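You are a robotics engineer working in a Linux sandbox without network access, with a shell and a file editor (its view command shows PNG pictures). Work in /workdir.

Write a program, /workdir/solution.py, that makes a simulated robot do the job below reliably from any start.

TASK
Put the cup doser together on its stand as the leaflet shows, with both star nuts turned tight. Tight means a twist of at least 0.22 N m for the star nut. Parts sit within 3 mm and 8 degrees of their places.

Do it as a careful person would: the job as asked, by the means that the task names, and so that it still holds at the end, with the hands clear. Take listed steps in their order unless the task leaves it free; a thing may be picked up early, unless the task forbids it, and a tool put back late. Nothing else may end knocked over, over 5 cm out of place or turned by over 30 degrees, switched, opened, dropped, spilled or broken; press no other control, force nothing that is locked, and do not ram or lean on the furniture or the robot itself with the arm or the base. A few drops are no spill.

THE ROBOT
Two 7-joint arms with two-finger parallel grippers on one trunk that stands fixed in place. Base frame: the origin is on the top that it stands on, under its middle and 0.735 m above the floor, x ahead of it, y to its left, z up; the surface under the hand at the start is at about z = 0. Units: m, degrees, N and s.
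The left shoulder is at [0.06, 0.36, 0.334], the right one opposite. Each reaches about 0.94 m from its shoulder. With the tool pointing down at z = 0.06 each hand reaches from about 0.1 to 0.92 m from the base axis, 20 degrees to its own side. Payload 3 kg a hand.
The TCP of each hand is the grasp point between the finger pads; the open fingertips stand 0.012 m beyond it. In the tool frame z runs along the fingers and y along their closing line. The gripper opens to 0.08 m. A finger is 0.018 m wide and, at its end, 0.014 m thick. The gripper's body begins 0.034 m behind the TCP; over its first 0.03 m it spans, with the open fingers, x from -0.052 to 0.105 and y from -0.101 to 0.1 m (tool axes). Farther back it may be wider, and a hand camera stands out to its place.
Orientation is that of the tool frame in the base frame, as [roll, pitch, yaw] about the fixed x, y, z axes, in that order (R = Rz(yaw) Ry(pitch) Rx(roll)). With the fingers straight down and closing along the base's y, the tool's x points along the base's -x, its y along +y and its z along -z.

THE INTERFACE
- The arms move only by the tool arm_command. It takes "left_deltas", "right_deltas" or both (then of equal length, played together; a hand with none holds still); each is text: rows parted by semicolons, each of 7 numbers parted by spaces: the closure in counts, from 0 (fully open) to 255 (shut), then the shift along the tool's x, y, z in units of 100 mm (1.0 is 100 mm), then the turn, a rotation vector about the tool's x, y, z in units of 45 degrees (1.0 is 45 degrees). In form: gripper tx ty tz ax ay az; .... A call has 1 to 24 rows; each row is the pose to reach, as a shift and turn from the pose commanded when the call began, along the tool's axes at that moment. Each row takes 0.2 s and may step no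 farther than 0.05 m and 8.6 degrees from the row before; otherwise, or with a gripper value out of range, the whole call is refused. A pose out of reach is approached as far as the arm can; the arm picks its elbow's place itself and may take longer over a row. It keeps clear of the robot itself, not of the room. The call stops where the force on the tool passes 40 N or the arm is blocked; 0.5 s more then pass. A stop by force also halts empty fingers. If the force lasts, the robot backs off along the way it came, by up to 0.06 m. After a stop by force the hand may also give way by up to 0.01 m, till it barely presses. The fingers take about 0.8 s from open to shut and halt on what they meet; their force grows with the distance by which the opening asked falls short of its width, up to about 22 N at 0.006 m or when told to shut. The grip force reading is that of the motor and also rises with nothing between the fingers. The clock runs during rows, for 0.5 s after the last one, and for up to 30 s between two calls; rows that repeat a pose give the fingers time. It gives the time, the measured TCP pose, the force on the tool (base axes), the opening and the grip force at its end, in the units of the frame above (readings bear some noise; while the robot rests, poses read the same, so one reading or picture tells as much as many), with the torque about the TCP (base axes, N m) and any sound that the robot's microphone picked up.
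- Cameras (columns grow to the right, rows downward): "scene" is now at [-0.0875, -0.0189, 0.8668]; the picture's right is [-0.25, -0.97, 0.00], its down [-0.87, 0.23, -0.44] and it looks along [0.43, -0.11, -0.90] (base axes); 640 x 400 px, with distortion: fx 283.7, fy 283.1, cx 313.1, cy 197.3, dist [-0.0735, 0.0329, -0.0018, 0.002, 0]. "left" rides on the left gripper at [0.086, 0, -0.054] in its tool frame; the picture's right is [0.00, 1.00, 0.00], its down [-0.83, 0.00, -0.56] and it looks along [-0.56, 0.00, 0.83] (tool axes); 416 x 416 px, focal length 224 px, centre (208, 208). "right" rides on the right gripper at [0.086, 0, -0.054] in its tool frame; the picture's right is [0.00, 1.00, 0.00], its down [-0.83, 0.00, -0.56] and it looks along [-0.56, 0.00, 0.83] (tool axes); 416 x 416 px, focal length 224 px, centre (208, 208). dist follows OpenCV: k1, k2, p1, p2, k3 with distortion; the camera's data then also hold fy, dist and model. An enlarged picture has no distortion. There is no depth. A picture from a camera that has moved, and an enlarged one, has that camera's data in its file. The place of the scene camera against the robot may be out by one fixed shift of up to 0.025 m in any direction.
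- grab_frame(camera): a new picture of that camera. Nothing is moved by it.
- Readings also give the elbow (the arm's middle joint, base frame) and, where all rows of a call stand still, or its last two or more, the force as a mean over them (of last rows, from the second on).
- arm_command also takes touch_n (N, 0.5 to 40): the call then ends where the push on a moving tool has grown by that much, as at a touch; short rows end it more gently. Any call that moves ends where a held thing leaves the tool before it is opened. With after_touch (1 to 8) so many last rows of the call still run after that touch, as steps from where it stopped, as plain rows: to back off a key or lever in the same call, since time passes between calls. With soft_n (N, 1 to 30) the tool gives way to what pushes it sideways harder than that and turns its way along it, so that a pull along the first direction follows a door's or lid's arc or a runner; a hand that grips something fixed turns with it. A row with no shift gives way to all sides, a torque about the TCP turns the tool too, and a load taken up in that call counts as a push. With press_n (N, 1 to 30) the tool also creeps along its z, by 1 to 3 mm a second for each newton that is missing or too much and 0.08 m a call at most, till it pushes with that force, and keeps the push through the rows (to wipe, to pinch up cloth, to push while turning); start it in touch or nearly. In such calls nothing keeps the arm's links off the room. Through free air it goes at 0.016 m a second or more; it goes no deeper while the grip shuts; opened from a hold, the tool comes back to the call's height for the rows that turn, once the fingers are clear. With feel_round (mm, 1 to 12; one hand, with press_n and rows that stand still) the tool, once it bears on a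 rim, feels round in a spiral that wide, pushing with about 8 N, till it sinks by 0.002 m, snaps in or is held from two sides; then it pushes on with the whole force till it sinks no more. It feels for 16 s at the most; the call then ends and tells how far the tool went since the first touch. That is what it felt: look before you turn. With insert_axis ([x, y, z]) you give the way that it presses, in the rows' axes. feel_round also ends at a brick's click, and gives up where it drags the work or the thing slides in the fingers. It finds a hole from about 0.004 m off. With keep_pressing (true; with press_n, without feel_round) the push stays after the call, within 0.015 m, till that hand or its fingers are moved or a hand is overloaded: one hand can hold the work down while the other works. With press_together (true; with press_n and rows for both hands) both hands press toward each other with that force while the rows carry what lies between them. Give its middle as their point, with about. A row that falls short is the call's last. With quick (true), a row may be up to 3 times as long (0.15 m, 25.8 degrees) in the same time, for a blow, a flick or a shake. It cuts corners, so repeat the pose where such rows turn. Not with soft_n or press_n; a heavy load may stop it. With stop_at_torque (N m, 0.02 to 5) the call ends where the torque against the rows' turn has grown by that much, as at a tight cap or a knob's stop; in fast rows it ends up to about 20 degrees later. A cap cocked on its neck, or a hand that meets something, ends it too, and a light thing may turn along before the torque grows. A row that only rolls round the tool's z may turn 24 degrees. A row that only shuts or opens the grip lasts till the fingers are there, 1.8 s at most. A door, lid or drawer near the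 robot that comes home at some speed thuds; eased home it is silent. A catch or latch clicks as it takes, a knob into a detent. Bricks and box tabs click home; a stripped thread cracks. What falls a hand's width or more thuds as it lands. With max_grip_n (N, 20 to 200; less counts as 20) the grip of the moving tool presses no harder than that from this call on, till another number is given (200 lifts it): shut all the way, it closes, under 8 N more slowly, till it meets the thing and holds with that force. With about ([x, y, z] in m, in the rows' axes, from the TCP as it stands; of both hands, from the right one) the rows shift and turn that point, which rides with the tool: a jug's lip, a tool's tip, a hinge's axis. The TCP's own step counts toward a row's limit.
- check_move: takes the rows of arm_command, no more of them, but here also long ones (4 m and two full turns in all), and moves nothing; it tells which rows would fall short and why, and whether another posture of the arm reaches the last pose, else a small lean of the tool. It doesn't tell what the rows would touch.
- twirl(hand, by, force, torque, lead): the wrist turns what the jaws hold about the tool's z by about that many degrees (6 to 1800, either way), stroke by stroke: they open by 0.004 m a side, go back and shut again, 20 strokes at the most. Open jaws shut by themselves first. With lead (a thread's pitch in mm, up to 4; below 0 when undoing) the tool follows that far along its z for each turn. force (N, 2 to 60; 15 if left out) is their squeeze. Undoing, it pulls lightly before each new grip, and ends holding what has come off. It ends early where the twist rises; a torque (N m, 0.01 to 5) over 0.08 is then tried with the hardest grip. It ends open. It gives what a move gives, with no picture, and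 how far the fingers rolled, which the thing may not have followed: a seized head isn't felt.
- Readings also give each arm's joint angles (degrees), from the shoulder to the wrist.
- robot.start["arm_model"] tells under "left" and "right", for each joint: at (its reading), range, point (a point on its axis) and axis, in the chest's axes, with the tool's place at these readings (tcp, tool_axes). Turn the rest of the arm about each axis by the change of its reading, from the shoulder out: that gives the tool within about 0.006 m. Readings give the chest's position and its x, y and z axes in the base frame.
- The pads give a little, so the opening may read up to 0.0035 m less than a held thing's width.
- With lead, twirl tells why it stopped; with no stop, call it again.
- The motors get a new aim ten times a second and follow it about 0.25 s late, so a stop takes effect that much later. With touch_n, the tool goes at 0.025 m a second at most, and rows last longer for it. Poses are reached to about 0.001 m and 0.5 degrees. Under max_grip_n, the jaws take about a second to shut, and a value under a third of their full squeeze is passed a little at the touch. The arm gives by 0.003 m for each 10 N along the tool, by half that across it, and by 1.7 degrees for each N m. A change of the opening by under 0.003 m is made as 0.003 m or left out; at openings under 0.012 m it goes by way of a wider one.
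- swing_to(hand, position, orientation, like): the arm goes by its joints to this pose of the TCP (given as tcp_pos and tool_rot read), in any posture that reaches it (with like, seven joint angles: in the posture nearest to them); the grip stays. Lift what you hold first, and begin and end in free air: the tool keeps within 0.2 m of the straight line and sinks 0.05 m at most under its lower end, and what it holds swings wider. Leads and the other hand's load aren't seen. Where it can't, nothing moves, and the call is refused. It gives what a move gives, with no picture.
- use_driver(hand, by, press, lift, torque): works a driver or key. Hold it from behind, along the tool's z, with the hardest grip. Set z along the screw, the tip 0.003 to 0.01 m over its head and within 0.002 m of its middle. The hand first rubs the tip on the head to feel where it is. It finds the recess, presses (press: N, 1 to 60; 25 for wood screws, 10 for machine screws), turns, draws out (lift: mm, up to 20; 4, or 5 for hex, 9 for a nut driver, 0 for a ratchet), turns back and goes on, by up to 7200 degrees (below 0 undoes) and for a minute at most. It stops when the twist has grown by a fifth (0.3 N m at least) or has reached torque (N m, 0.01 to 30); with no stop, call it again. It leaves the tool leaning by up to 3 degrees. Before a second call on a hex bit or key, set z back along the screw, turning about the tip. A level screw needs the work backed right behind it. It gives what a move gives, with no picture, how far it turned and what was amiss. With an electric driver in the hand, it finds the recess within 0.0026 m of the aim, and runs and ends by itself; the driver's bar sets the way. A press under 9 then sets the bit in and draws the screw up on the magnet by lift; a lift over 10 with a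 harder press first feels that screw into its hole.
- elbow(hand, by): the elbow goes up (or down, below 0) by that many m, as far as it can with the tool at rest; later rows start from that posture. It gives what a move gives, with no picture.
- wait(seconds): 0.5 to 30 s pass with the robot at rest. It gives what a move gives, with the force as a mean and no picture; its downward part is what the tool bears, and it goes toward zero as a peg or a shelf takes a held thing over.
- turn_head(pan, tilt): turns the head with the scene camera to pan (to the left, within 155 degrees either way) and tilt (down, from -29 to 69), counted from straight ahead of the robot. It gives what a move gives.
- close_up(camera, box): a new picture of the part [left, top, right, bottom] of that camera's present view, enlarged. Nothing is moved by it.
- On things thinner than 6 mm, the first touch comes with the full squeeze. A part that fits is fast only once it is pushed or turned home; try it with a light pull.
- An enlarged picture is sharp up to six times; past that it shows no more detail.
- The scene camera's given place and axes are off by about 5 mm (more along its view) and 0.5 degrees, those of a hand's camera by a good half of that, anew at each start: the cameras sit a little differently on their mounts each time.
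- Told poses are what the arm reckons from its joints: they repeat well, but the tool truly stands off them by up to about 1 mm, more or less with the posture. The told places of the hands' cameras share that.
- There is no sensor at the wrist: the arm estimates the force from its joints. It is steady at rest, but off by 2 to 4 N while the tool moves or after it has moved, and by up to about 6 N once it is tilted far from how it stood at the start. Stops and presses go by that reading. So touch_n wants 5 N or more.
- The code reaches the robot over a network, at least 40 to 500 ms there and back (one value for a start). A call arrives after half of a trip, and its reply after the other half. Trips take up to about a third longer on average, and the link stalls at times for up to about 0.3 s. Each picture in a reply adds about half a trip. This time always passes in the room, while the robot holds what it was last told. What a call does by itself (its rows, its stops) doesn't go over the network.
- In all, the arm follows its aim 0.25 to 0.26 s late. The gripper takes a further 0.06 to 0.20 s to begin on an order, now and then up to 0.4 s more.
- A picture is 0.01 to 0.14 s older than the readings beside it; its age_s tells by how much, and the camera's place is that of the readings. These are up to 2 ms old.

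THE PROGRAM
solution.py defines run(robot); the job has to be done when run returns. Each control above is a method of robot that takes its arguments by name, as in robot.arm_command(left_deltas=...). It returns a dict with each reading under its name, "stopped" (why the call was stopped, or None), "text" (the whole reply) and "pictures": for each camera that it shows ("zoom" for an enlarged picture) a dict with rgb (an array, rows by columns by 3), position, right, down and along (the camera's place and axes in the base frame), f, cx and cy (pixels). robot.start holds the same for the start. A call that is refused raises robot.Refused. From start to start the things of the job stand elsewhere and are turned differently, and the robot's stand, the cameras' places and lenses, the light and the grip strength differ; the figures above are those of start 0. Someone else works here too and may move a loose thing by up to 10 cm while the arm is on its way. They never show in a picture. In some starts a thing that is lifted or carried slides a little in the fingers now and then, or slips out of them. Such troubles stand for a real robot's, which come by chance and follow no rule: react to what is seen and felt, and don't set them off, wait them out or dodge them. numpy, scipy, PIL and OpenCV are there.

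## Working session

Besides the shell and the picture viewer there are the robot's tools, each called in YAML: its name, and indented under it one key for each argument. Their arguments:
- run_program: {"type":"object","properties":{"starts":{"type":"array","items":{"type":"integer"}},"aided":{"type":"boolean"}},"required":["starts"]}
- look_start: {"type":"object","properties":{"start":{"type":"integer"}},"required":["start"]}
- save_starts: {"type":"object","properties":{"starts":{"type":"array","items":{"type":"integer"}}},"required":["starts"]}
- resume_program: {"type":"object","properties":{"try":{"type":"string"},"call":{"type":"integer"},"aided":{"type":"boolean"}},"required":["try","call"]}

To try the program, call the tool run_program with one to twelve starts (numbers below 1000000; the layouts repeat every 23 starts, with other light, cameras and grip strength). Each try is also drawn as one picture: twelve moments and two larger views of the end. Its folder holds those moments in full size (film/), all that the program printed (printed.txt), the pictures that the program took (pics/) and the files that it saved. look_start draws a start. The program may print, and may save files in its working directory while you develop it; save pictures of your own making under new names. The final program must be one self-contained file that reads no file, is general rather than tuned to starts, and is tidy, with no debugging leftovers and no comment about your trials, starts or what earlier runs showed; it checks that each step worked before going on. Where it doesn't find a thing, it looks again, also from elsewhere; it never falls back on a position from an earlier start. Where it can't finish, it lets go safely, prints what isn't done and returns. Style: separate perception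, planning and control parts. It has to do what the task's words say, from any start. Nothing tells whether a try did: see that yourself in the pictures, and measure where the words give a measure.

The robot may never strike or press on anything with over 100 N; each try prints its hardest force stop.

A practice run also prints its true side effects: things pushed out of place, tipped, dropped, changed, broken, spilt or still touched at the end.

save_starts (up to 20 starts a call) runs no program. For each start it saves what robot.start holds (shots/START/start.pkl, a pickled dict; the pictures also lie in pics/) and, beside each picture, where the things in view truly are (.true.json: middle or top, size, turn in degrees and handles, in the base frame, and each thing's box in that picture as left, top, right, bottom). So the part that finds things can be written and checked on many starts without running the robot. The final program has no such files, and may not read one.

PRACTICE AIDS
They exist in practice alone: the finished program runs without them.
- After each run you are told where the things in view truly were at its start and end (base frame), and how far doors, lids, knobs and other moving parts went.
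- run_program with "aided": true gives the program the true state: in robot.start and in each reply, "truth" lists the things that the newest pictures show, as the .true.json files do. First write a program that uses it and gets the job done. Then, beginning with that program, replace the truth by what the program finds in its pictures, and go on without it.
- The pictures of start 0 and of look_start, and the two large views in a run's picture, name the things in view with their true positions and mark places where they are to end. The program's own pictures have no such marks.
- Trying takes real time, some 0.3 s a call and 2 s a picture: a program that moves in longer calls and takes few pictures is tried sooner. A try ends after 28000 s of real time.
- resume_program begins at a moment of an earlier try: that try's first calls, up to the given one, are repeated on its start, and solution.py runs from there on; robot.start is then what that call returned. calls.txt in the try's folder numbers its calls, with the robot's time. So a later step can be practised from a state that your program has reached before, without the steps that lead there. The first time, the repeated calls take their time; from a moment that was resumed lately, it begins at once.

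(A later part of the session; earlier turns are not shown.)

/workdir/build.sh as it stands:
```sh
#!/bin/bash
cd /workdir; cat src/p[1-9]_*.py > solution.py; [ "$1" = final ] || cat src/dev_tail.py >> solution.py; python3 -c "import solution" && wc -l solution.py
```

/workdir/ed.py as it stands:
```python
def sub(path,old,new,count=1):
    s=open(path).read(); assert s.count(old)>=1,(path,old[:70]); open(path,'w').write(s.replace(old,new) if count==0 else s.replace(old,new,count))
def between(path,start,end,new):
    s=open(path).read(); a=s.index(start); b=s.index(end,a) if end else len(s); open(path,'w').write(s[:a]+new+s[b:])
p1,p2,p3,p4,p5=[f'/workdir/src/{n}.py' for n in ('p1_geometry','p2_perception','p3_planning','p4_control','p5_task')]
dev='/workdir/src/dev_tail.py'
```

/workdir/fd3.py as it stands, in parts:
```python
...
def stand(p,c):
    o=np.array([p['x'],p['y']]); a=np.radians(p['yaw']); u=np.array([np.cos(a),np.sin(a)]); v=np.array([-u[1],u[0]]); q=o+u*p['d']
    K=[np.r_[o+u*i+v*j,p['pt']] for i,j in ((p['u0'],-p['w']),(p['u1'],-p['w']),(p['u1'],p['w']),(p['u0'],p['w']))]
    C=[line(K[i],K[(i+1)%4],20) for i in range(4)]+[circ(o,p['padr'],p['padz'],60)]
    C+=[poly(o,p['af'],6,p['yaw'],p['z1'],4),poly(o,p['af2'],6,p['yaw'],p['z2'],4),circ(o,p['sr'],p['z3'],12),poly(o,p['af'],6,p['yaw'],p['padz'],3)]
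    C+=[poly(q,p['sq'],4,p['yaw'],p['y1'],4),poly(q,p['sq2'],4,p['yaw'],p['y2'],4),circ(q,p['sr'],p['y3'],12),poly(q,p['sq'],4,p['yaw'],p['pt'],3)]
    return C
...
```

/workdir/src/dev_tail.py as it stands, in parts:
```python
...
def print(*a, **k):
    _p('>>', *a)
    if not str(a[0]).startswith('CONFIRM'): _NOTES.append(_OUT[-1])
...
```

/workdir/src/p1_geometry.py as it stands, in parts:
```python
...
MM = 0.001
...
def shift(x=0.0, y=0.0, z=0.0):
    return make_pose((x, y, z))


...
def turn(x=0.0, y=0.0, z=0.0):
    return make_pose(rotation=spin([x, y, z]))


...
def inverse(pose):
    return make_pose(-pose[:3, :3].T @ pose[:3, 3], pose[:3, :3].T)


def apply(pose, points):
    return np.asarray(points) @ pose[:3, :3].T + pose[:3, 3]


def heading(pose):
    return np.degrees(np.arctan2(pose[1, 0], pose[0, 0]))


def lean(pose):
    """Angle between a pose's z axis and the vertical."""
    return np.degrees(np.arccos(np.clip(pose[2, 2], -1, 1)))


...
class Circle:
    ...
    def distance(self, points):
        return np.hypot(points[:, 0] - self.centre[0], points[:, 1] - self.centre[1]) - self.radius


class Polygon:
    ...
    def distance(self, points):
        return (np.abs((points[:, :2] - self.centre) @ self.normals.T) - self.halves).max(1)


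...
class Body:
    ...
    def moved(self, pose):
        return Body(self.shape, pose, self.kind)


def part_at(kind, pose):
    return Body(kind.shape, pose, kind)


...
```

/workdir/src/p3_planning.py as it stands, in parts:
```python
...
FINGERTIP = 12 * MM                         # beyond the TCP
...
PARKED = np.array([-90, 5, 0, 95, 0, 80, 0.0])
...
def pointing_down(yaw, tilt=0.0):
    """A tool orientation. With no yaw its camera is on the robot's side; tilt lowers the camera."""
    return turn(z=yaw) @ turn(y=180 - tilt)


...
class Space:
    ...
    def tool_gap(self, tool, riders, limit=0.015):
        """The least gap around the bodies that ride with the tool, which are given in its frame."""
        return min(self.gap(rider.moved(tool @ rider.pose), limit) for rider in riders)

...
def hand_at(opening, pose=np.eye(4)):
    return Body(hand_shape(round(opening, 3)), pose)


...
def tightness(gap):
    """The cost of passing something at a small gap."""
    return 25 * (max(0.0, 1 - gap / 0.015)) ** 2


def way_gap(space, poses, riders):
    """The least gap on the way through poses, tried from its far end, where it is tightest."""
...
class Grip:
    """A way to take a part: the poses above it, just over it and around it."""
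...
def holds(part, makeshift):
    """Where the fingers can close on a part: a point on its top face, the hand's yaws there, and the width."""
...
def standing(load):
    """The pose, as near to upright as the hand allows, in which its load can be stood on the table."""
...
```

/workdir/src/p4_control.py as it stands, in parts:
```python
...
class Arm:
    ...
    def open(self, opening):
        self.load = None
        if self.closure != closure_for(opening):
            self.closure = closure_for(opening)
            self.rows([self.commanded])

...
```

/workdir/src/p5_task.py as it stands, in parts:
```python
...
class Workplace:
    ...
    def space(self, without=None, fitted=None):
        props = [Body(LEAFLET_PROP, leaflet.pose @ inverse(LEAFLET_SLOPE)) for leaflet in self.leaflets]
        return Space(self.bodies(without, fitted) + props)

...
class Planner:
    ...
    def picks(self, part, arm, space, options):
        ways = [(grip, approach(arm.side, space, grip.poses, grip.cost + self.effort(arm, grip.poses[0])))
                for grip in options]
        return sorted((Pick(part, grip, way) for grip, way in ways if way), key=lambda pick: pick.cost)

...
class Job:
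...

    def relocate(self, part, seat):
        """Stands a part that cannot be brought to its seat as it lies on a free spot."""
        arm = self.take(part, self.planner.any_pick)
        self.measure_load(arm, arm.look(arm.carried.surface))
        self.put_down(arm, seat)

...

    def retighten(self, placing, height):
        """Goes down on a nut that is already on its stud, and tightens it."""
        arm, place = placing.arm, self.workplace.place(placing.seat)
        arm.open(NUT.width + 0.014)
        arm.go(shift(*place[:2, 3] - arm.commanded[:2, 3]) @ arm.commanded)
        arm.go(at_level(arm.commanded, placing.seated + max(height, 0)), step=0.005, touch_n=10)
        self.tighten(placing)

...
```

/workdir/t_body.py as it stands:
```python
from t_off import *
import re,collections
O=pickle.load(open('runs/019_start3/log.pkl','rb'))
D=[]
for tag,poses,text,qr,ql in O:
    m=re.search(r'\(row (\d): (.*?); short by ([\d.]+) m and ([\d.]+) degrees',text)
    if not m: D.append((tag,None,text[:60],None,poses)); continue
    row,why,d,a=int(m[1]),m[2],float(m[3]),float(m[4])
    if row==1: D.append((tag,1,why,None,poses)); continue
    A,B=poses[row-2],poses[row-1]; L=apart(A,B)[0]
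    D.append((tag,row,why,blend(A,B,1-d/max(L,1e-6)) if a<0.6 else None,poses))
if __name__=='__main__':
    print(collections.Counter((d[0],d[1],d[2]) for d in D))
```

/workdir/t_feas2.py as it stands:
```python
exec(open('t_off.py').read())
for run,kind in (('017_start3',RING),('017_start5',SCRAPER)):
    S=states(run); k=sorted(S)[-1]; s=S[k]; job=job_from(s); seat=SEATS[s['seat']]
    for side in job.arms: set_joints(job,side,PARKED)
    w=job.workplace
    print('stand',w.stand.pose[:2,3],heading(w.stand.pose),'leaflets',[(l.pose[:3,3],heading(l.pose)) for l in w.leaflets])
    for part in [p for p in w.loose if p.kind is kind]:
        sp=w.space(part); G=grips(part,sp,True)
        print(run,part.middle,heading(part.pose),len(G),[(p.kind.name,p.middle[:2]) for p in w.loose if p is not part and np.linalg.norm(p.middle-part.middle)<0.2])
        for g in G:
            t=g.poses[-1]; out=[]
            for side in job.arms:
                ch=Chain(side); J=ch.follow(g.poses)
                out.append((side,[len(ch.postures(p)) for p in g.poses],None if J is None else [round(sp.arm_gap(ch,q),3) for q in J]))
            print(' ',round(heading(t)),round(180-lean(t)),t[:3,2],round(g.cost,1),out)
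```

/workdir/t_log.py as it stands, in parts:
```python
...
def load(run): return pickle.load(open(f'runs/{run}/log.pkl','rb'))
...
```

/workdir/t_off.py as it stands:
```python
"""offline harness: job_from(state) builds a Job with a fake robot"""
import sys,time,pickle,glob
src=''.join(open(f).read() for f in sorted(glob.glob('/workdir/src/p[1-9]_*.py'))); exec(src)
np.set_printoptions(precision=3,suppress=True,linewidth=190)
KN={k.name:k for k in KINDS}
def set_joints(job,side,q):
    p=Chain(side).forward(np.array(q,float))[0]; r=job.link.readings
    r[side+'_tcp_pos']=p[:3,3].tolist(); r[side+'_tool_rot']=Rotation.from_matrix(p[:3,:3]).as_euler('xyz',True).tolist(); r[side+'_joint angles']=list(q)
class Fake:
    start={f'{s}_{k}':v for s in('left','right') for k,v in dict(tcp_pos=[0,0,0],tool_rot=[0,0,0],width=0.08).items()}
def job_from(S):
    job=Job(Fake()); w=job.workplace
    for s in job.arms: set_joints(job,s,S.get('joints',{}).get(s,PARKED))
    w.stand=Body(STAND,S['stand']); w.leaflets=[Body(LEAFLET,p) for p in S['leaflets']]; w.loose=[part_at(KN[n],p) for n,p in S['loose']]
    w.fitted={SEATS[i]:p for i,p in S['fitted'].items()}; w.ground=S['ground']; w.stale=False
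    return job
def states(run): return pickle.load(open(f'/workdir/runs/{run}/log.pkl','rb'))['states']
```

```bash
cd /workdir && grep -n -A14 "==== 1 " runs/017_start3/dev.txt | cut -c1-330; python3 - <<'E'
exec(open('/workdir/t_body.py').read().split("if __name__")[0])
T=collections.defaultdict(list)
for tag,row,why,pose,poses in D:
    if tag=='own' and pose is not None and row==3 and abs(pose[2,3]-0.01)<0.005:
        yaw=round(heading(poses[0]@turn(y=180))); tilt=round(np.degrees(np.arcsin(poses[0][2,0]))) 
        a=round(np.degrees(np.arctan2(poses[1][1,3]+.36,poses[1][0,3]-.06)))
        if a==70: T[tilt].append((yaw,round(np.hypot(pose[0,3]-.06,pose[1,3]+.36),3),why[:9] if 'joint' in why else why[-4:]))
for k in T: print(k,T[k])
E
```

```text
47:[65] fit_part ==== 1 thrust ring t=175.7 real=208 cpu=67
48-[68]   swung left 2 [-66.7   5.5 -24.5  94.9   2.3  80.2  -1.5] dq [ 23.   0. -24.  -0.   2.   0.  -2.] elbow off 0.010 err 0.0016 0.10
49-[72]   swung right 2 [ 45.5  36.5  49.3 118.1 -40.4  43.9  30. ] dq [-18.   8.  19.  -2. -18.   6.  11.] elbow off 0.065 err 0.0009 0.17
50-[73]   locate p23 review thrust ring sup 0.61 shown 1.00 col 0.64 d [ 0.03 -0.95  0.09] r [ 0.   -0.01 -3.92]
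51-[73]   locate p23 review star nut sup 0.71 shown 0.98 col 0.91 d [ 0.57 -0.62 -0.15] r [ 0.04 -0.06 -0.99]
52-[73] grip right thrust ring [0.022, 0.219] cost 73.7 tilt 0 q [ 45.5  36.5  49.3 118.1 -40.4  43.9  30. ] t=204.3 real=225 cpu=71
53-[74]   extra {'t': 206.3, 'right hand out of reach, approached as far as the arm can': "row 2 (row 2: the arm would meet the robot's body; short by 0.009 m and 0.0 degrees)"}
54-[75]   extra {'t': 207.1, 'right hand out of reach, approached as far as the arm can': "row 1 (row 1: the arm would meet the robot's body; short by 0.019 m and 0.0 degrees)"}
55-[77]   locate p24 review thrust ring sup 0.64 shown 1.00 col 0.65 d [ 0.01 -0.19  0.01] r [-0.   -0.   -3.19]
56-[77]   locate p24 review star nut sup 0.69 shown 0.91 col 0.90 d [-0.17 -0.35 -0.14] r [ 0.04 -0.06 -0.14]
57-[77] grip right thrust ring [0.022, 0.219] cost 73.4 tilt 0 q [ 45.6  36.4  49.2 118.4 -40.5  43.6  30.2] t=208.1 real=229 cpu=71
58-[78]   extra {'t': 210.1, 'right hand out of reach, approached as far as the arm can': "row 2 (row 2: the arm would meet the robot's body; short by 0.009 m and 0.0 degrees)"}
59-[79]   extra {'t': 210.9, 'right hand out of reach, approached as far as the arm can': "row 1 (row 1: the arm would meet the robot's body; short by 0.019 m and 0.0 degrees)"}
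60-[81]   locate p25 review thrust ring sup 0.63 shown 1.00 col 0.64 d [ 0.11 -0.47  0.02] r [ 0.   -0.01  1.2 ]
61-[81]   locate p25 review star nut sup 0.71 shown 1.00 col 0.90 d [-0.32 -0.45 -0.27] r [ 0.04 -0.05  0.25]
--
73:[90] fit_part ==== 1 thrust ring t=221.6 real=238 cpu=73
74-[91]   swung right 1 [ 45.4  36.5  49.5 118.4 -41.3  44.1  30.9] dq [-18.   9.  19.  -2. -19.   7.  12.] elbow off 0.066 err 0.0005 0.52
75-[92]   locate p28 review thrust ring sup 0.63 shown 1.00 col 0.63 d [-0.19  0.16 -0.01] r [ 0.02  0.   -1.88]
76-[92]   locate p28 review star nut sup 0.68 shown 1.00 col 0.90 d [-0.23  0.05 -0.22] r [ 0.06 -0.05  0.55]
77-[92] grip right thrust ring [0.022, 0.219] cost 72.7 tilt 0 q [ 45.4  36.5  49.5 118.4 -41.3  44.1  30.9] t=224.4 real=241 cpu=75
78-[93]   extra {'t': 226.4, 'right hand out of reach, approached as far as the arm can': "row 2 (row 2: the arm would meet the robot's body; short by 0.009 m and 0.0 degrees)"}
79-[94]   extra {'t': 227.2, 'right hand out of reach, approached as far as the arm can': "row 1 (row 1: the arm would meet the robot's body; short by 0.018 m and 0.0 degrees)"}
80-[96]   locate p29 review thrust ring sup 0.63 shown 1.00 col 0.64 d [ 0.23 -0.23  0.02] r [0.02 0.01 3.69]
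81-[96]   locate p29 review star nut sup 0.68 shown 1.00 col 0.91 d [ 0.21 -0.16 -0.25] r [ 0.04 -0.05 -0.7 ]
82-[96] grip right thrust ring [0.022, 0.218] cost 72.3 tilt 0 q [ 45.1  36.5  49.6 118.5 -40.8  43.8  30.8] t=228.2 real=244 cpu=76
83-[97]   extra {'t': 230.1, 'right hand out of reach, approached as far as the arm can': "row 2 (row 2: the arm would meet the robot's body; short by 0.009 m and 0.0 degrees)"}
84-[98]   extra {'t': 230.9, 'right hand out of reach, approached as far as the arm can': "row 1 (row 1: the arm would meet the robot's body; short by 0.019 m and 0.0 degrees)"}
85-[100]   locate p30 review thrust ring sup 0.61 shown 1.00 col 0.63 d [-0.13  0.11 -0.01] r [0.   0.   0.94]
86-[100]   locate p30 review star nut sup 0.70 shown 1.00 col 0.91 d [-0.19  0.13 -0.24] r [ 0.05 -0.05  0.35]
87-[100] grip right thrust ring [0.022, 0.219] cost 72.5 tilt 0 q [ 45.1  36.5  49.6 118.5 -40.8  43.8  30.4] t=231.9 real=247 cpu=76
--
98:[109] fit_part ==== 1 thrust ring t=241.3 real=253 cpu=77
99-[110]   swung right 1 [ 45.5  36.2  49.2 118.6 -40.4  43.6  30.1] dq [-18.   8.  19.  -2. -18.   6.  11.] elbow off 0.064 err 0.0006 0.22
100-[111]   locate p33 review thrust ring sup 0.64 shown 1.00 col 0.63 d [-0.11  0.04  0.02] r [0.03 0.   2.92]
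101-[111]   locate p33 review star nut sup 0.69 shown 1.00 col 0.90 d [-0.15  0.03 -0.22] r [ 0.05 -0.04  0.36]
102-[111] grip right thrust ring [0.022, 0.219] cost 72.8 tilt 0 q [ 45.5  36.2  49.2 118.6 -40.4  43.6  30.1] t=244.1 real=256 cpu=79
103-[112]   extra {'t': 246.1, 'right hand out of reach, approached as far as the arm can': "row 2 (row 2: the arm would meet the robot's body; short by 0.009 m and 0.0 degrees)"}
104-[113]   extra {'t': 246.8, 'right hand out of reach, approached as far as the arm can': "row 1 (row 1: the arm would meet the robot's body; short by 0.019 m and 0.0 degrees)"}
105-[115]   locate p34 review thrust ring sup 0.63 shown 1.00 col 0.63 d [ 0.35 -0.25  0.03] r [ 0.03 -0.    4.05]
106-[115]   locate p34 review star nut sup 0.69 shown 1.00 col 0.90 d [ 0.33 -0.18 -0.24] r [ 0.05 -0.05  0.44]
107-[115] grip right thrust ring [0.022, 0.219] cost 72.5 tilt 0 q [ 45.6  36.   48.9 118.9 -40.6  42.8  30.8] t=247.8 real=260 cpu=80
108-[116]   extra {'t': 249.8, 'right hand out of reach, approached as far as the arm can': "row 2 (row 2: the arm would meet the robot's body; short by 0.009 m and 0.0 degrees)"}
109-[117]   extra {'t': 250.6, 'right hand out of reach, approached as far as the arm can': "row 1 (row 1: the arm would meet the robot's body; short by 0.019 m and 0.0 degrees)"}
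110-[119]   locate p35 review thrust ring sup 0.63 shown 1.00 col 0.64 d [-0.1   0.01  0.12] r [0.03 0.01 1.9 ]
111-[119]   locate p35 review star nut sup 0.70 shown 0.99 col 0.90 d [-0.02  0.07 -0.22] r [ 0.05 -0.05 -0.14]
112-[119] grip right thrust ring [0.022, 0.219] cost 72.5 tilt 0 q [ 45.7  36.2  49.  118.5 -40.3  43.5  30. ] t=251.6 real=263 cpu=81
--
123:[128] fit_part ==== 1 thrust ring t=261.1 real=269 cpu=82
124-[129]   swung right 1 [ 45.1  36.3  49.5 118.6 -40.8  43.6  30.4] dq [-18.   8.  19.  -2. -18.   6.  11.] elbow off 0.065 err 0.0010 0.14
125-[130]   locate p38 review thrust ring sup 0.62 shown 1.00 col 0.63 d [-0.13 -0.3  -0.01] r [ 0.02  0.01 -2.92]
126-[130]   locate p38 review star nut sup 0.68 shown 1.00 col 0.91 d [-0.42 -0.19 -0.25] r [ 0.04 -0.04 -0.52]
127-[130] grip right thrust ring [0.022, 0.219] cost 72.4 tilt 0 q [ 45.1  36.3  49.5 118.6 -40.8  43.6  30.4] t=263.9 real=273 cpu=84
128-[131]   extra {'t': 265.9, 'right hand out of reach, approached as far as the arm can': "row 2 (row 2: the arm would meet the robot's body; short by 0.009 m and 0.0 degrees)"}
129-[132]   extra {'t': 266.6, 'right hand out of reach, approached as far as the arm can': "row 1 (row 1: the arm would meet the robot's body; short by 0.019 m and 0.0 degrees)"}
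130-[134]   locate p39 review thrust ring sup 0.61 shown 1.00 col 0.65 d [-0.19  0.71  0.01] r [-0.01 -0.01  2.25]
131-[134]   locate p39 review star nut sup 0.71 shown 1.00 col 0.90 d [ 0.05  0.28 -0.23] r [ 0.05 -0.06  0.6 ]
132-[134] grip right thrust ring [0.022, 0.219] cost 73.5 tilt 0 q [ 45.3  36.4  49.4 118.6 -40.8  43.5  30.4] t=267.6 real=276 cpu=85
133-[135]   extra {'t': 269.6, 'right hand out of reach, approached as far as the arm can': "row 2 (row 2: the arm would meet the robot's body; short by 0.009 m and 0.0 degrees)"}
134-[136]   extra {'t': 270.4, 'right hand out of reach, approached as far as the arm can': "row 1 (row 1: the arm would meet the robot's body; short by 0.019 m and 0.0 degrees)"}
135-[138]   locate p40 review thrust ring sup 0.62 shown 1.00 col 0.64 d [-0.06 -0.45  0.02] r [ 0.   -0.01  1.36]
136-[138]   locate p40 review star nut sup 0.70 shown 1.00 col 0.91 d [-0.18 -0.28 -0.23] r [ 0.04 -0.06 -0.43]
137-[138] grip right thrust ring [0.022, 0.219] cost 72.8 tilt 0 q [ 45.4  36.3  49.3 118.6 -40.7  43.5  30.4] t=271.4 real=282 cpu=85
--
148:[147] fit_part ==== 1 thrust ring t=280.8 real=288 cpu=86
149-[148]   swung right 1 [ 45.7  36.   49.  118.7 -40.3  43.3  29.8] dq [-18.   8.  19.  -1. -18.   6.  11.] elbow off 0.063 err 0.0006 0.41
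150-[149]   locate p43 review thrust ring sup 0.64 shown 1.00 col 0.64 d [-0.09  0.14  0.  ] r [ 0.02 -0.   -2.  ]
151-[149]   locate p43 review star nut sup 0.70 shown 0.99 col 0.90 d [-0.02  0.16 -0.23] r [ 0.04 -0.06 -0.45]
152-[149] grip right thrust ring [0.022, 0.219] cost 72.8 tilt 0 q [ 45.7  36.   49.  118.7 -40.3  43.3  29.8] t=283.6 real=292 cpu=88
153-[150]   extra {'t': 285.6, 'right hand out of reach, approached as far as the arm can': "row 2 (row 2: the arm would meet the robot's body; short by 0.009 m and 0.0 degrees)"}
154-[151]   extra {'t': 286.4, 'right hand out of reach, approached as far as the arm can': "row 1 (row 1: the arm would meet the robot's body; short by 0.019 m and 0.0 degrees)"}
155-[153]   locate p44 review thrust ring sup 0.63 shown 1.00 col 0.64 d [0.09 0.13 0.01] r [ 0.02 -0.    2.57]
156-[153]   locate p44 review star nut sup 0.72 shown 1.00 col 0.90 d [ 0.27  0.01 -0.21] r [ 0.05 -0.06  0.52]
157-[153] grip right thrust ring [0.022, 0.219] cost 72.9 tilt 0 q [ 45.9  36.   48.8 118.7 -40.2  43.2  30.3] t=287.4 real=296 cpu=89
158-[154]   extra {'t': 289.4, 'right hand out of reach, approached as far as the arm can': "row 2 (row 2: the arm would meet the robot's body; short by 0.009 m and 0.0 degrees)"}
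159-[155]   extra {'t': 290.1, 'right hand out of reach, approached as far as the arm can': "row 1 (row 1: the arm would meet the robot's body; short by 0.018 m and 0.0 degrees)"}
160-[157]   locate p45 review thrust ring sup 0.62 shown 1.00 col 0.65 d [-0.02 -0.11 -0.  ] r [ 0.01  0.   -1.05]
161-[157]   locate p45 review star nut sup 0.70 shown 1.00 col 0.91 d [-0.17  0.11 -0.27] r [ 0.05 -0.04 -0.02]
162-[157] grip right thrust ring [0.022, 0.219] cost 72.7 tilt 0 q [ 45.8  35.8  48.8 118.7 -40.   43.3  30.1] t=291.1 real=299 cpu=90
--
173:[166] fit_part ==== 1 thrust ring t=300.6 real=305 cpu=91
174-[167]   swung right 1 [ 45.5  36.5  49.3 118.2 -40.4  44.1  30.2] dq [-18.   9.  19.  -2. -18.   7.  11.] elbow off 0.065 err 0.0006 0.32
175-[168]   locate p48 review thrust ring sup 0.62 shown 1.00 col 0.64 d [ 0.12 -0.46 -0.  ] r [ 0.01  0.01 -0.91]
176-[168]   locate p48 review star nut sup 0.71 shown 1.00 col 0.90 d [-0.04 -0.15 -0.24] r [ 0.05 -0.05  0.16]
177-[168] grip right thrust ring [0.022, 0.219] cost 72.5 tilt 0 q [ 45.5  36.5  49.3 118.2 -40.4  44.1  30.2] t=303.4 real=309 cpu=93
178-[169]   extra {'t': 305.3, 'right hand out of reach, approached as far as the arm can': "row 2 (row 2: the arm would meet the robot's body; short by 0.009 m and 0.0 degrees)"}
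179-[170]   extra {'t': 306.1, 'right hand out of reach, approached as far as the arm can': "row 1 (row 1: the arm would meet the robot's body; short by 0.019 m and 0.0 degrees)"}
180-[172]   locate p49 review thrust ring sup 0.63 shown 1.00 col 0.63 d [-0.15  0.4   0.02] r [ 0.   -0.   -2.31]
181-[172]   locate p49 review star nut sup 0.70 shown 0.87 col 0.91 d [ 0.41  0.32 -0.1 ] r [ 0.05 -0.07 -0.38]
182-[172] grip right thrust ring [0.022, 0.219] cost 73.1 tilt 0 q [ 45.6  36.3  49.1 118.6 -40.8  43.3  30.1] t=307.1 real=312 cpu=93
183-[173]   extra {'t': 309.1, 'right hand out of reach, approached as far as the arm can': "row 2 (row 2: the arm would meet the robot's body; short by 0.009 m and 0.0 degrees)"}
184-[174]   extra {'t': 309.9, 'right hand out of reach, approached as far as the arm can': "row 1 (row 1: the arm would meet the robot's body; short by 0.018 m and 0.0 degrees)"}
185-[176]   locate p50 review thrust ring sup 0.63 shown 1.00 col 0.64 d [-0.01 -0.49 -0.01] r [ 0.02 -0.   -1.24]
186-[176]   locate p50 review star nut sup 0.71 shown 1.00 col 0.91 d [-0.46 -0.46 -0.25] r [ 0.05 -0.04 -0.2 ]
187-[176] grip right thrust ring [0.022, 0.218] cost 72.3 tilt 0 q [ 45.6  36.1  49.  118.6 -40.5  43.3  30.4] t=310.9 real=315 cpu=94
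--
198:[185] fit_part ==== 1 thrust ring t=320.3 real=322 cpu=95
199-[186]   swung right 1 [ 45.1  36.5  49.7 118.5 -40.9  43.9  30.5] dq [-19.   9.  20.  -2. -18.   6.  12.] elbow off 0.066 err 0.0004 0.10
200-[187]   locate p53 review thrust ring sup 0.65 shown 1.00 col 0.64 d [ 0.12  0.26 -0.  ] r [ 0.02 -0.01  0.22]
201-[187]   locate p53 review star nut sup 0.69 shown 1.00 col 0.90 d [ 0.11  0.22 -0.27] r [ 0.04 -0.05 -0.49]
202-[187] grip right thrust ring [0.022, 0.219] cost 72.7 tilt 0 q [ 45.1  36.5  49.7 118.5 -40.9  43.9  30.5] t=323.1 real=326 cpu=97
203-[188]   extra {'t': 325.1, 'right hand out of reach, approached as far as the arm can': "row 2 (row 2: the arm would meet the robot's body; short by 0.009 m and 0.0 degrees)"}
204-[189]   extra {'t': 325.9, 'right hand out of reach, approached as far as the arm can': "row 1 (row 1: the arm would meet the robot's body; short by 0.019 m and 0.0 degrees)"}
205-[191]   locate p54 review thrust ring sup 0.64 shown 1.00 col 0.63 d [-0.13 -0.04  0.03] r [0.04 0.01 0.12]
206-[191]   locate p54 review star nut sup 0.68 shown 1.00 col 0.90 d [-0.13  0.1  -0.28] r [ 0.05 -0.04  0.15]
207-[191] grip right thrust ring [0.022, 0.219] cost 72.6 tilt 0 q [ 45.2  36.5  49.5 118.5 -40.8  43.7  30.4] t=326.9 real=329 cpu=98
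208-[192]   extra {'t': 328.8, 'right hand out of reach, approached as far as the arm can': "row 2 (row 2: the arm would meet the robot's body; short by 0.009 m and 0.0 degrees)"}
209-[193]   extra {'t': 329.6, 'right hand out of reach, approached as far as the arm can': "row 1 (row 1: the arm would meet the robot's body; short by 0.019 m and 0.0 degrees)"}
210-[195]   locate p55 review thrust ring sup 0.64 shown 1.00 col 0.64 d [ 0.11  0.33 -0.  ] r [-0.   -0.01 -0.18]
211-[195]   locate p55 review star nut sup 0.71 shown 1.00 col 0.90 d [ 0.46  0.12 -0.2 ] r [ 0.04 -0.06  0.25]
212-[195] grip right thrust ring [0.022, 0.219] cost 73.2 tilt 0 q [ 45.3  36.4  49.4 118.5 -40.8  43.7  30.4] t=330.7 real=333 cpu=99
--
223:[204] fit_part ==== 1 thrust ring t=340.2 real=339 cpu=100
224-[205]   swung right 1 [ 45.7  36.1  49.1 118.6 -40.3  43.5  30.2] dq [-18.   8.  19.  -2. -18.   6.  11.] elbow off 0.064 err 0.0004 0.00
225-[206]   locate p58 review thrust ring sup 0.64 shown 1.00 col 0.64 d [-0.07 -0.06  0.05] r [ 0.01 -0.01 -1.36]
226-[206]   locate p58 review star nut sup 0.69 shown 1.00 col 0.90 d [-0.2  -0.1  -0.22] r [ 0.04 -0.06 -0.05]
227-[206] grip right thrust ring [0.022, 0.219] cost 72.8 tilt 0 q [ 45.7  36.1  49.1 118.6 -40.3  43.5  30.2] t=343.0 real=343 cpu=102
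228-[207]   extra {'t': 344.9, 'right hand out of reach, approached as far as the arm can': "row 2 (row 2: the arm would meet the robot's body; short by 0.009 m and 0.0 degrees)"}
229-[208]   extra {'t': 345.7, 'right hand out of reach, approached as far as the arm can': "row 1 (row 1: the arm would meet the robot's body; short by 0.018 m and 0.0 degrees)"}
230-[210]   locate p59 review thrust ring sup 0.64 shown 1.00 col 0.63 d [0.06 0.06 0.  ] r [-0.   -0.01  0.22]
231-[210]   locate p59 review star nut sup 0.69 shown 1.00 col 0.90 d [-0.05 -0.15 -0.26] r [ 0.04 -0.05  0.15]
232-[210] grip right thrust ring [0.022, 0.219] cost 72.9 tilt 0 q [ 45.7  36.   49.  118.6 -40.2  43.4  30.2] t=346.7 real=346 cpu=102
233-[211]   extra {'t': 348.7, 'right hand out of reach, approached as far as the arm can': "row 2 (row 2: the arm would meet the robot's body; short by 0.009 m and 0.0 degrees)"}
234-[212]   extra {'t': 349.5, 'right hand out of reach, approached as far as the arm can': "row 1 (row 1: the arm would meet the robot's body; short by 0.019 m and 0.0 degrees)"}
235-[214]   locate p60 review thrust ring sup 0.63 shown 1.00 col 0.64 d [-0.01 -0.01 -0.  ] r [ 0.01 -0.01  0.52]
236-[214]   locate p60 review star nut sup 0.68 shown 1.00 col 0.90 d [ 0.01  0.05 -0.25] r [ 0.04 -0.05 -0.2 ]
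237-[214] grip right thrust ring [0.022, 0.219] cost 72.9 tilt 0 q [ 45.8  36.   48.9 118.6 -40.1  43.4  30.1] t=350.5 real=350 cpu=103
20 [(-180, np.float64(0.215), 'body'), (-150, np.float64(0.194), 'body'), (-120, np.float64(0.27), 'body'), (-90, np.float64(0.197), 'body'), (-60, np.float64(0.215), 'body'), (-30, np.float64(0.21), 'body'), (0, np.float64(0.193), 'body'), (30, np.float64(0.165), 'joint 4 a'), (60, np.float64(0.184), 'body'), (90, np.float64(0.183), 'body'), (120, np.float64(0.166), 'joint 4 a'), (150, np.float64(0.201), 'body')]
0 [(-180, np.float64(0.203), 'body'), (-150, np.float64(0.159), 'body'), (-120, np.float64(0.159), 'body'), (-90, np.float64(0.159), 'body'), (-60, np.float64(0.181), 'body'), (-30, np.float64(0.213), 'joint 4, '), (0, np.float64(0.204), 'body'), (30, np.float64(0.173), 'body'), (60, np.float64(0.214), 'body'), (90, np.float64(0.208), 'body'), (120, np.float64(0.176), 'body'), (150, np.float64(0.214), 'joint 4, ')]
-20 [(-180, np.float64(0.191), 'body'), (-150, np.float64(0.158), 'joint 4, '), (-120, np.float64(0.177), 'joint 4, '), (-30, np.float64(0.321), 'body'), (0, np.float64(0.264), 'joint 4, '), (30, np.float64(0.276), 'body'), (60, np.float64(0.236), 'body'), (90, np.float64(0.224), 'body'), (120, np.float64(0.203), 'body'), (150, np.float64(0.212), 'body')]
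40 [(-150, np.float64(0.224), 'joint 4 a'), (-120, np.float64(0.335), 'joint 1, '), (-90, np.float64(0.26), 'body'), (-60, np.float64(0.235), 'body'), (-30, np.float64(0.21), 'body'), (0, np.float64(0.18), 'body'), (30, np.float64(0.142), 'body'), (60, np.float64(0.148), 'body'), (90, np.float64(0.149), 'body'), (120, np.float64(0.141), 'body'), (150, np.float64(0.326), 'body')]
```

```bash
cd /workdir && cat t_plan.py; python3 - <<'E'
from ed import *
between(p3,'def grips(part, space, makeshift=False):','def held_squarely','''def grip_at(part, space, point, slant, width):
    """The roomiest clear grip on a point of a part's top face; `slant` turns the tool and shifts it aside."""
    tipped = lean(part.pose)
    top, inward = apply(part.pose, point), part.pose[:3, 2] * (1 if tipped >= 135 else -1)
    tilt = 180 - lean(slant)
    for play, overlap, cost in ((7 * MM, part.kind.overlap, 0), (4 * MM, part.kind.overlap, 4), (4 * MM, 5.5 * MM, 8)):
        tool = shift(*top + inward * overlap / 2) @ slant @ shift(z=overlap / 2 - FINGERTIP)
        hand = hand_at(width + 2 * play)
        tool = shift(z=max(0, 2 * MM - apply(tool, hand.surface)[:, 2].min())) @ tool
        x, _, z = apply(inverse(tool), top + inward * 3.5 * MM)
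        if abs(x) > 7.5 * MM or z > FINGERTIP - 0.5 * MM or space.tool_gap(tool, [hand]) < 3 * MM:
            continue
        near = tool @ shift(z=-overlap - 0.012 - 0.0003 * tilt - (45 < tipped < 135) * width / 3)
        above = near @ shift(z=-max(0.05, 0.115 - near[2, 3]))
        gap = way_gap(space, [above, near, tool], [hand])
        if gap > 3 * MM and hand.shape.distance(apply(inverse(tool), part.surface), 1) > 2 * MM:
            left_over = lean(standing(part.moved(inverse(tool) @ part.pose))) if tipped > 45 else 0
            return Grip([above, near, tool], width, width + 2 * play, cost + tightness(gap) + 0.1 * tilt + left_over)
    return None


def grips(part, space, makeshift=False):
    """The clear ways to take a part from above; makeshift ones only do for putting it down elsewhere."""
    facing = turn(z=heading(part.pose @ turn(y=-lean(part.pose))))
    tilts = (0, -10, 10, -20, 20, -30, 28, -42) if makeshift else [0]
    found = []
    for number, (point, yaws, width) in enumerate(holds(part, makeshift)):
        for yaw, tilt, aside in itertools.product(yaws, tilts, (0, -5, 5) if makeshift else [0]):
            grip = grip_at(part, space, point, facing @ pointing_down(yaw, tilt) @ shift(aside * MM), width)
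            if grip:
                grip.cost += 2 * number + abs(aside)
                found.append(grip)
    return found


''')
E
python3 t_feas2.py | cut -c1-200 | head -40
```

```text
exec(open('t_det.py').read().split("if __name__")[0]); exec(open('src/p3_planning.py').read())
KN={k.name:k for k in KINDS}
np.set_printoptions(precision=3,suppress=True,linewidth=170)
def load(s):
    D=pickle.load(open(f'v/det{s}.pkl','rb')); st=Body(STAND,D['stand'])
    fixed=[st,Body(TRUNK,np.eye(4))]+[Body(LEAFLET,p) for p in D['leaf']]
    parts=[part_at(KN[n],make_pose(p[:3,3]*(1,1,0),spin([0,0,heading(p)]))) for n,p,su,c,sh in D['parts'] if su>.72-.3*sh]
    return st,fixed,parts
if __name__=='__main__':
  for s in map(int,sys.argv[1:]):
    st,fixed,parts=load(s); print('start',s,st.pose[:2,3]); fitted=[]
    for seat in SEATS:
        base=st if seat.on is None else [b for b in fitted if b.kind is seat.on][0]
        place=base.pose@seat.pose; c=[p for p in parts if p.kind is seat.kind]
        if c:
            t=time.time(); p=c[0]; parts.remove(p); sp=Space(fixed+fitted+parts); G=grips(p,sp); t1=time.time()
            A={h:cheapest(approach(h,sp,g.poses,g.cost) for g in G) for h in('left','right')}; t2=time.time()
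            held=inverse(G[0].poses[-1])@p.pose if G else None
            F=fittings(seat,place,sp,held) if G else []; t3=time.time()
            B={h:cheapest(approach(h,sp,f[1],f[0]) for f in F) for h in('left','right')}
            f=lambda A:' '.join(f'{a.cost:5.1f}' if a else '   --' for a in A.values())
            print(f'  {p.kind.name:12}',p.pose[:2,3],f'grips {len(G):2}',f(A),f'| fits {len(F):2}',f(B),np.diff([t,t1,t2,t3,time.time()]).round(1),'' if any(A[h] and B[h] for h in A) else 'XXXX')
        fitted.append(part_at(seat.kind,place))
stand [0.339 0.06 ] -89.66161204622983 leaflets [(array([0.516, 0.05 , 0.003]), np.float64(0.49166488684858994))]
017_start3 [0.022 0.219 0.005] 0.0 3 [('star nut', array([0.178, 0.262])), ('dosing cup', array([0.175, 0.145]))]
  -90 20 [ 0.     0.342 -0.94 ] 25.0 [('left', [0, 0, 0], None), ('right', [10, 9, 10], [np.float64(0.024), np.float64(0.037), np.float64(0.037)])]
  -75 28 [-0.122  0.453 -0.883] 9.7 [('left', [24, 0, 0], None), ('right', [32, 0, 0], None)]
  -75 28 [-0.122  0.453 -0.883] 18.8 [('left', [16, 0, 0], None), ('right', [39, 0, 0], None)]
stand [0.39 0.11] -90.11519360705826 leaflets [(array([0.587, 0.089, 0.001]), np.float64(-1.1616210511951137))]
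017_start5 [0.534 0.195 0.01 ] -67.5998153755347 3 []
  -158 10 [-0.161 -0.066 -0.985] 31.9 [('left', [66, 62, 62], [np.float64(0.137), np.float64(0.114), np.float64(0.094)]), ('right', [38, 39, 39], [np.float64(0.141), np.float64(0.115), np.float64(0.09
  -158 20 [-0.316 -0.13  -0.94 ] 16.0 [('left', [63, 61, 61], [np.float64(0.115), np.float64(0.106), np.float64(0.101)]), ('right', [24, 30, 32], [np.float64(0.095), np.float64(0.086), np.float64(0.08
  22 30 [ 0.462  0.191 -0.866] 28.0 [('left', [78, 91, 98], [np.float64(0.139), np.float64(0.112), np.float64(0.096)]), ('right', [67, 67, 68], [np.float64(0.063), np.float64(0.022), np.float64(0.012)
```

```bash
cd /workdir && cat > t_map.py <<'E'
exec(open('t_off.py').read())
near=[]
for s in range(12):
    D=pickle.load(open(f'v/det{s}.pkl','rb'))
    for n,p,su,c,sh in D['parts']:
        x,y=p[:2,3]
        if su>.72-.3*sh and (x<0.16 or np.hypot(x-.06,abs(y)-.36)<0.2): near.append((s,n[-6:],round(x,3),round(y,3),round(np.hypot(x-.06,abs(y)-.36),3),round(np.hypot(x,y),3)))
print(*[' '.join(map(str,n)) for n in near],sep='; ')
s=states('017_start3'); s=s[sorted(s)[0]]; s=dict(s,loose=[],leaflets=[]); job=job_from(s); w=job.workplace; w.stand=w.stand.moved(shift(0.15)@w.stand.pose)
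for side in job.arms: set_joints(job,side,PARKED)
kind=KN[sys.argv[1]]
ys=np.arange(0,0.62,0.03)
print('     ',' '.join(f'{y*100:2.0f}' for y in ys))
for x in np.arange(0.26,-0.08,-0.03):
    row=[]
    for y in ys:
        part=part_at(kind,shift(x,y)); w.loose=[part]
        if np.hypot(x-.06,y-.36)<0.12 or (x<.06 and abs(y-.36)<.125) or np.hypot(x,y)<0.08: row.append('  '); continue
        sp=w.space(part); G=grips(part,sp)
        if any(job.planner.picks(part,a,sp,G) for a in job.arms.values()): row.append(' .'); continue
        G=grips(part,sp,True); n=sum(len(job.planner.picks(part,a,sp,G)) for a in job.arms.values())
        row.append(f'{min(n,99):2d}' if n else ' X')
    print(f'{x:5.2f}',' '.join(row),flush=True)
E
time python3 t_map.py "thrust ring"
```

```text
0  liner 0.227 -0.347 0.167 0.415; 0 ng cup 0.113 0.221 0.149 0.248; 1 ng cup 0.146 0.196 0.185 0.245; 1 ar nut 0.221 -0.398 0.166 0.455; 2  liner 0.224 -0.394 0.167 0.453; 2 ar nut 0.155 -0.157 0.224 0.221; 3 t ring 0.028 0.225 0.138 0.227; 3 spacer 0.012 -0.116 0.249 0.117; 3 ar nut 0.155 0.061 0.313 0.167; 3 ar nut 0.184 0.269 0.154 0.326; 4  liner 0.223 -0.289 0.178 0.364; 4 ng cup 0.118 0.025 0.34 0.121; 4 ar nut 0.152 -0.041 0.332 0.157; 4 ng cup 0.101 0.197 0.168 0.221; 5 spacer 0.126 -0.177 0.195 0.217; 5  liner 0.149 0.041 0.331 0.155; 6 ar nut 0.141 0.049 0.321 0.149; 6 ng cup 0.206 0.376 0.147 0.429; 6 ng cup 0.229 0.274 0.19 0.357; 7  liner 0.138 -0.097 0.275 0.168; 7  liner 0.211 -0.256 0.183 0.332; 7  liner 0.154 -0.264 0.134 0.306; 7 ar nut 0.083 0.175 0.187 0.194; 8 ng cup 0.115 0.042 0.322 0.123; 8 ng cup 0.137 -0.052 0.317 0.147; 8 ar nut 0.214 -0.235 0.198 0.318; 9 spacer 0.228 -0.319 0.173 0.392; 9 ar nut 0.136 0.016 0.352 0.137; 9 ng cup 0.077 0.128 0.232 0.149; 10 spacer 0.083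 -0.149 0.212 0.171; 10  liner 0.182 -0.331 0.125 0.378; 10 ar nut 0.211 -0.251 0.186 0.328; 11 spacer 0.236 -0.349 0.176 0.421; 11 ar nut 0.13 -0.065 0.303 0.145; 11 ng cup 0.17 0.207 0.188 0.268; 11 ng cup 0.163 -0.209 0.183 0.265
       0  3  6  9 12 15 18 21 24 27 30 33 36 39 42 45 48 51 54 57 60
 0.26  .  .  .  .  .  .  .  .  .  . 99 99 99 87 89 99 99 99 99  .  .
 0.23  .  .  .  .  .  .  .  .  . 99 99 59 44 36 33 51 65 99 99 99  .
 0.20  .  .  .  .  .  .  .  . 99 82 48 15  6  5  9 17 33 67 99 99  .
 0.17  .  .  .  .  .  .  .  . 80 14  X           X  X 16 36 68 99 99
 0.14  .  .  .  .  .  .  .  . 20  X                 X  X 16 61 99 99
 0.11 86 92 99  .  .  .  . 58  2                       X 13 43 74 99
 0.08  X  X 53  .  .  .  . 26  X                       X  4 29 72 99
 0.05           .  .  .  . 18                             2 26 71 99
 0.02          23  .  .  .  9                             1 28 70 99
-0.01           6 16  .  .  3                             X 36 87 99
-0.04           6  3 16  .  6                             3 45 99 99
-0.07        5 12 12 29 35 20                            17 66 99 99
real	2m51.390s
user	2m48.653s
sys	0m0.093s
```

```bash
cd /workdir && ./build.sh && cat > rep.py <<'E'
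"""rep.py RUNPREFIX: compact report of runs"""
import sys,glob,re
for d in sorted(glob.glob(f'runs/{sys.argv[1]}*'),key=lambda d:int(d.split('start')[1])):
    try: L=open(d+'/dev.txt').read().split('\n')
    except Exception as e: print(d,'no dev'); continue
    seats=[l for l in L if '====' in l]; H=[l.split('HEIGHT ')[1].split(' tcp')[0].split()[-1] for l in L if 'HEIGHT' in l]
    print('##',d,seats[-1].split('====')[1][:40] if seats else None,L[-2][-32:]); print('   H',' '.join(H))
    last=None;n=0;out=[]
    for l in L:
        if any(k in l for k in ('>>','relocate','REFUSED','retighten','ROUTE','extra','caught False','Traceback')):
            key=re.sub(r'[\d.\[\]-]+','',l)[:60]
            if key==last: n+=1; continue
            if n: out[-1]+=f' (+{n})'
            last=key;n=0; out.append('   '+re.sub(r' real=.*','',l).replace(' hand out of reach, approached as far as the arm can','')[:150])
    if n: out[-1]+=f' (+{n})'
    print('\n'.join(out[:int(sys.argv[2]) if len(sys.argv)>2 else 14]))
E
```

```text
2162 solution.py
```

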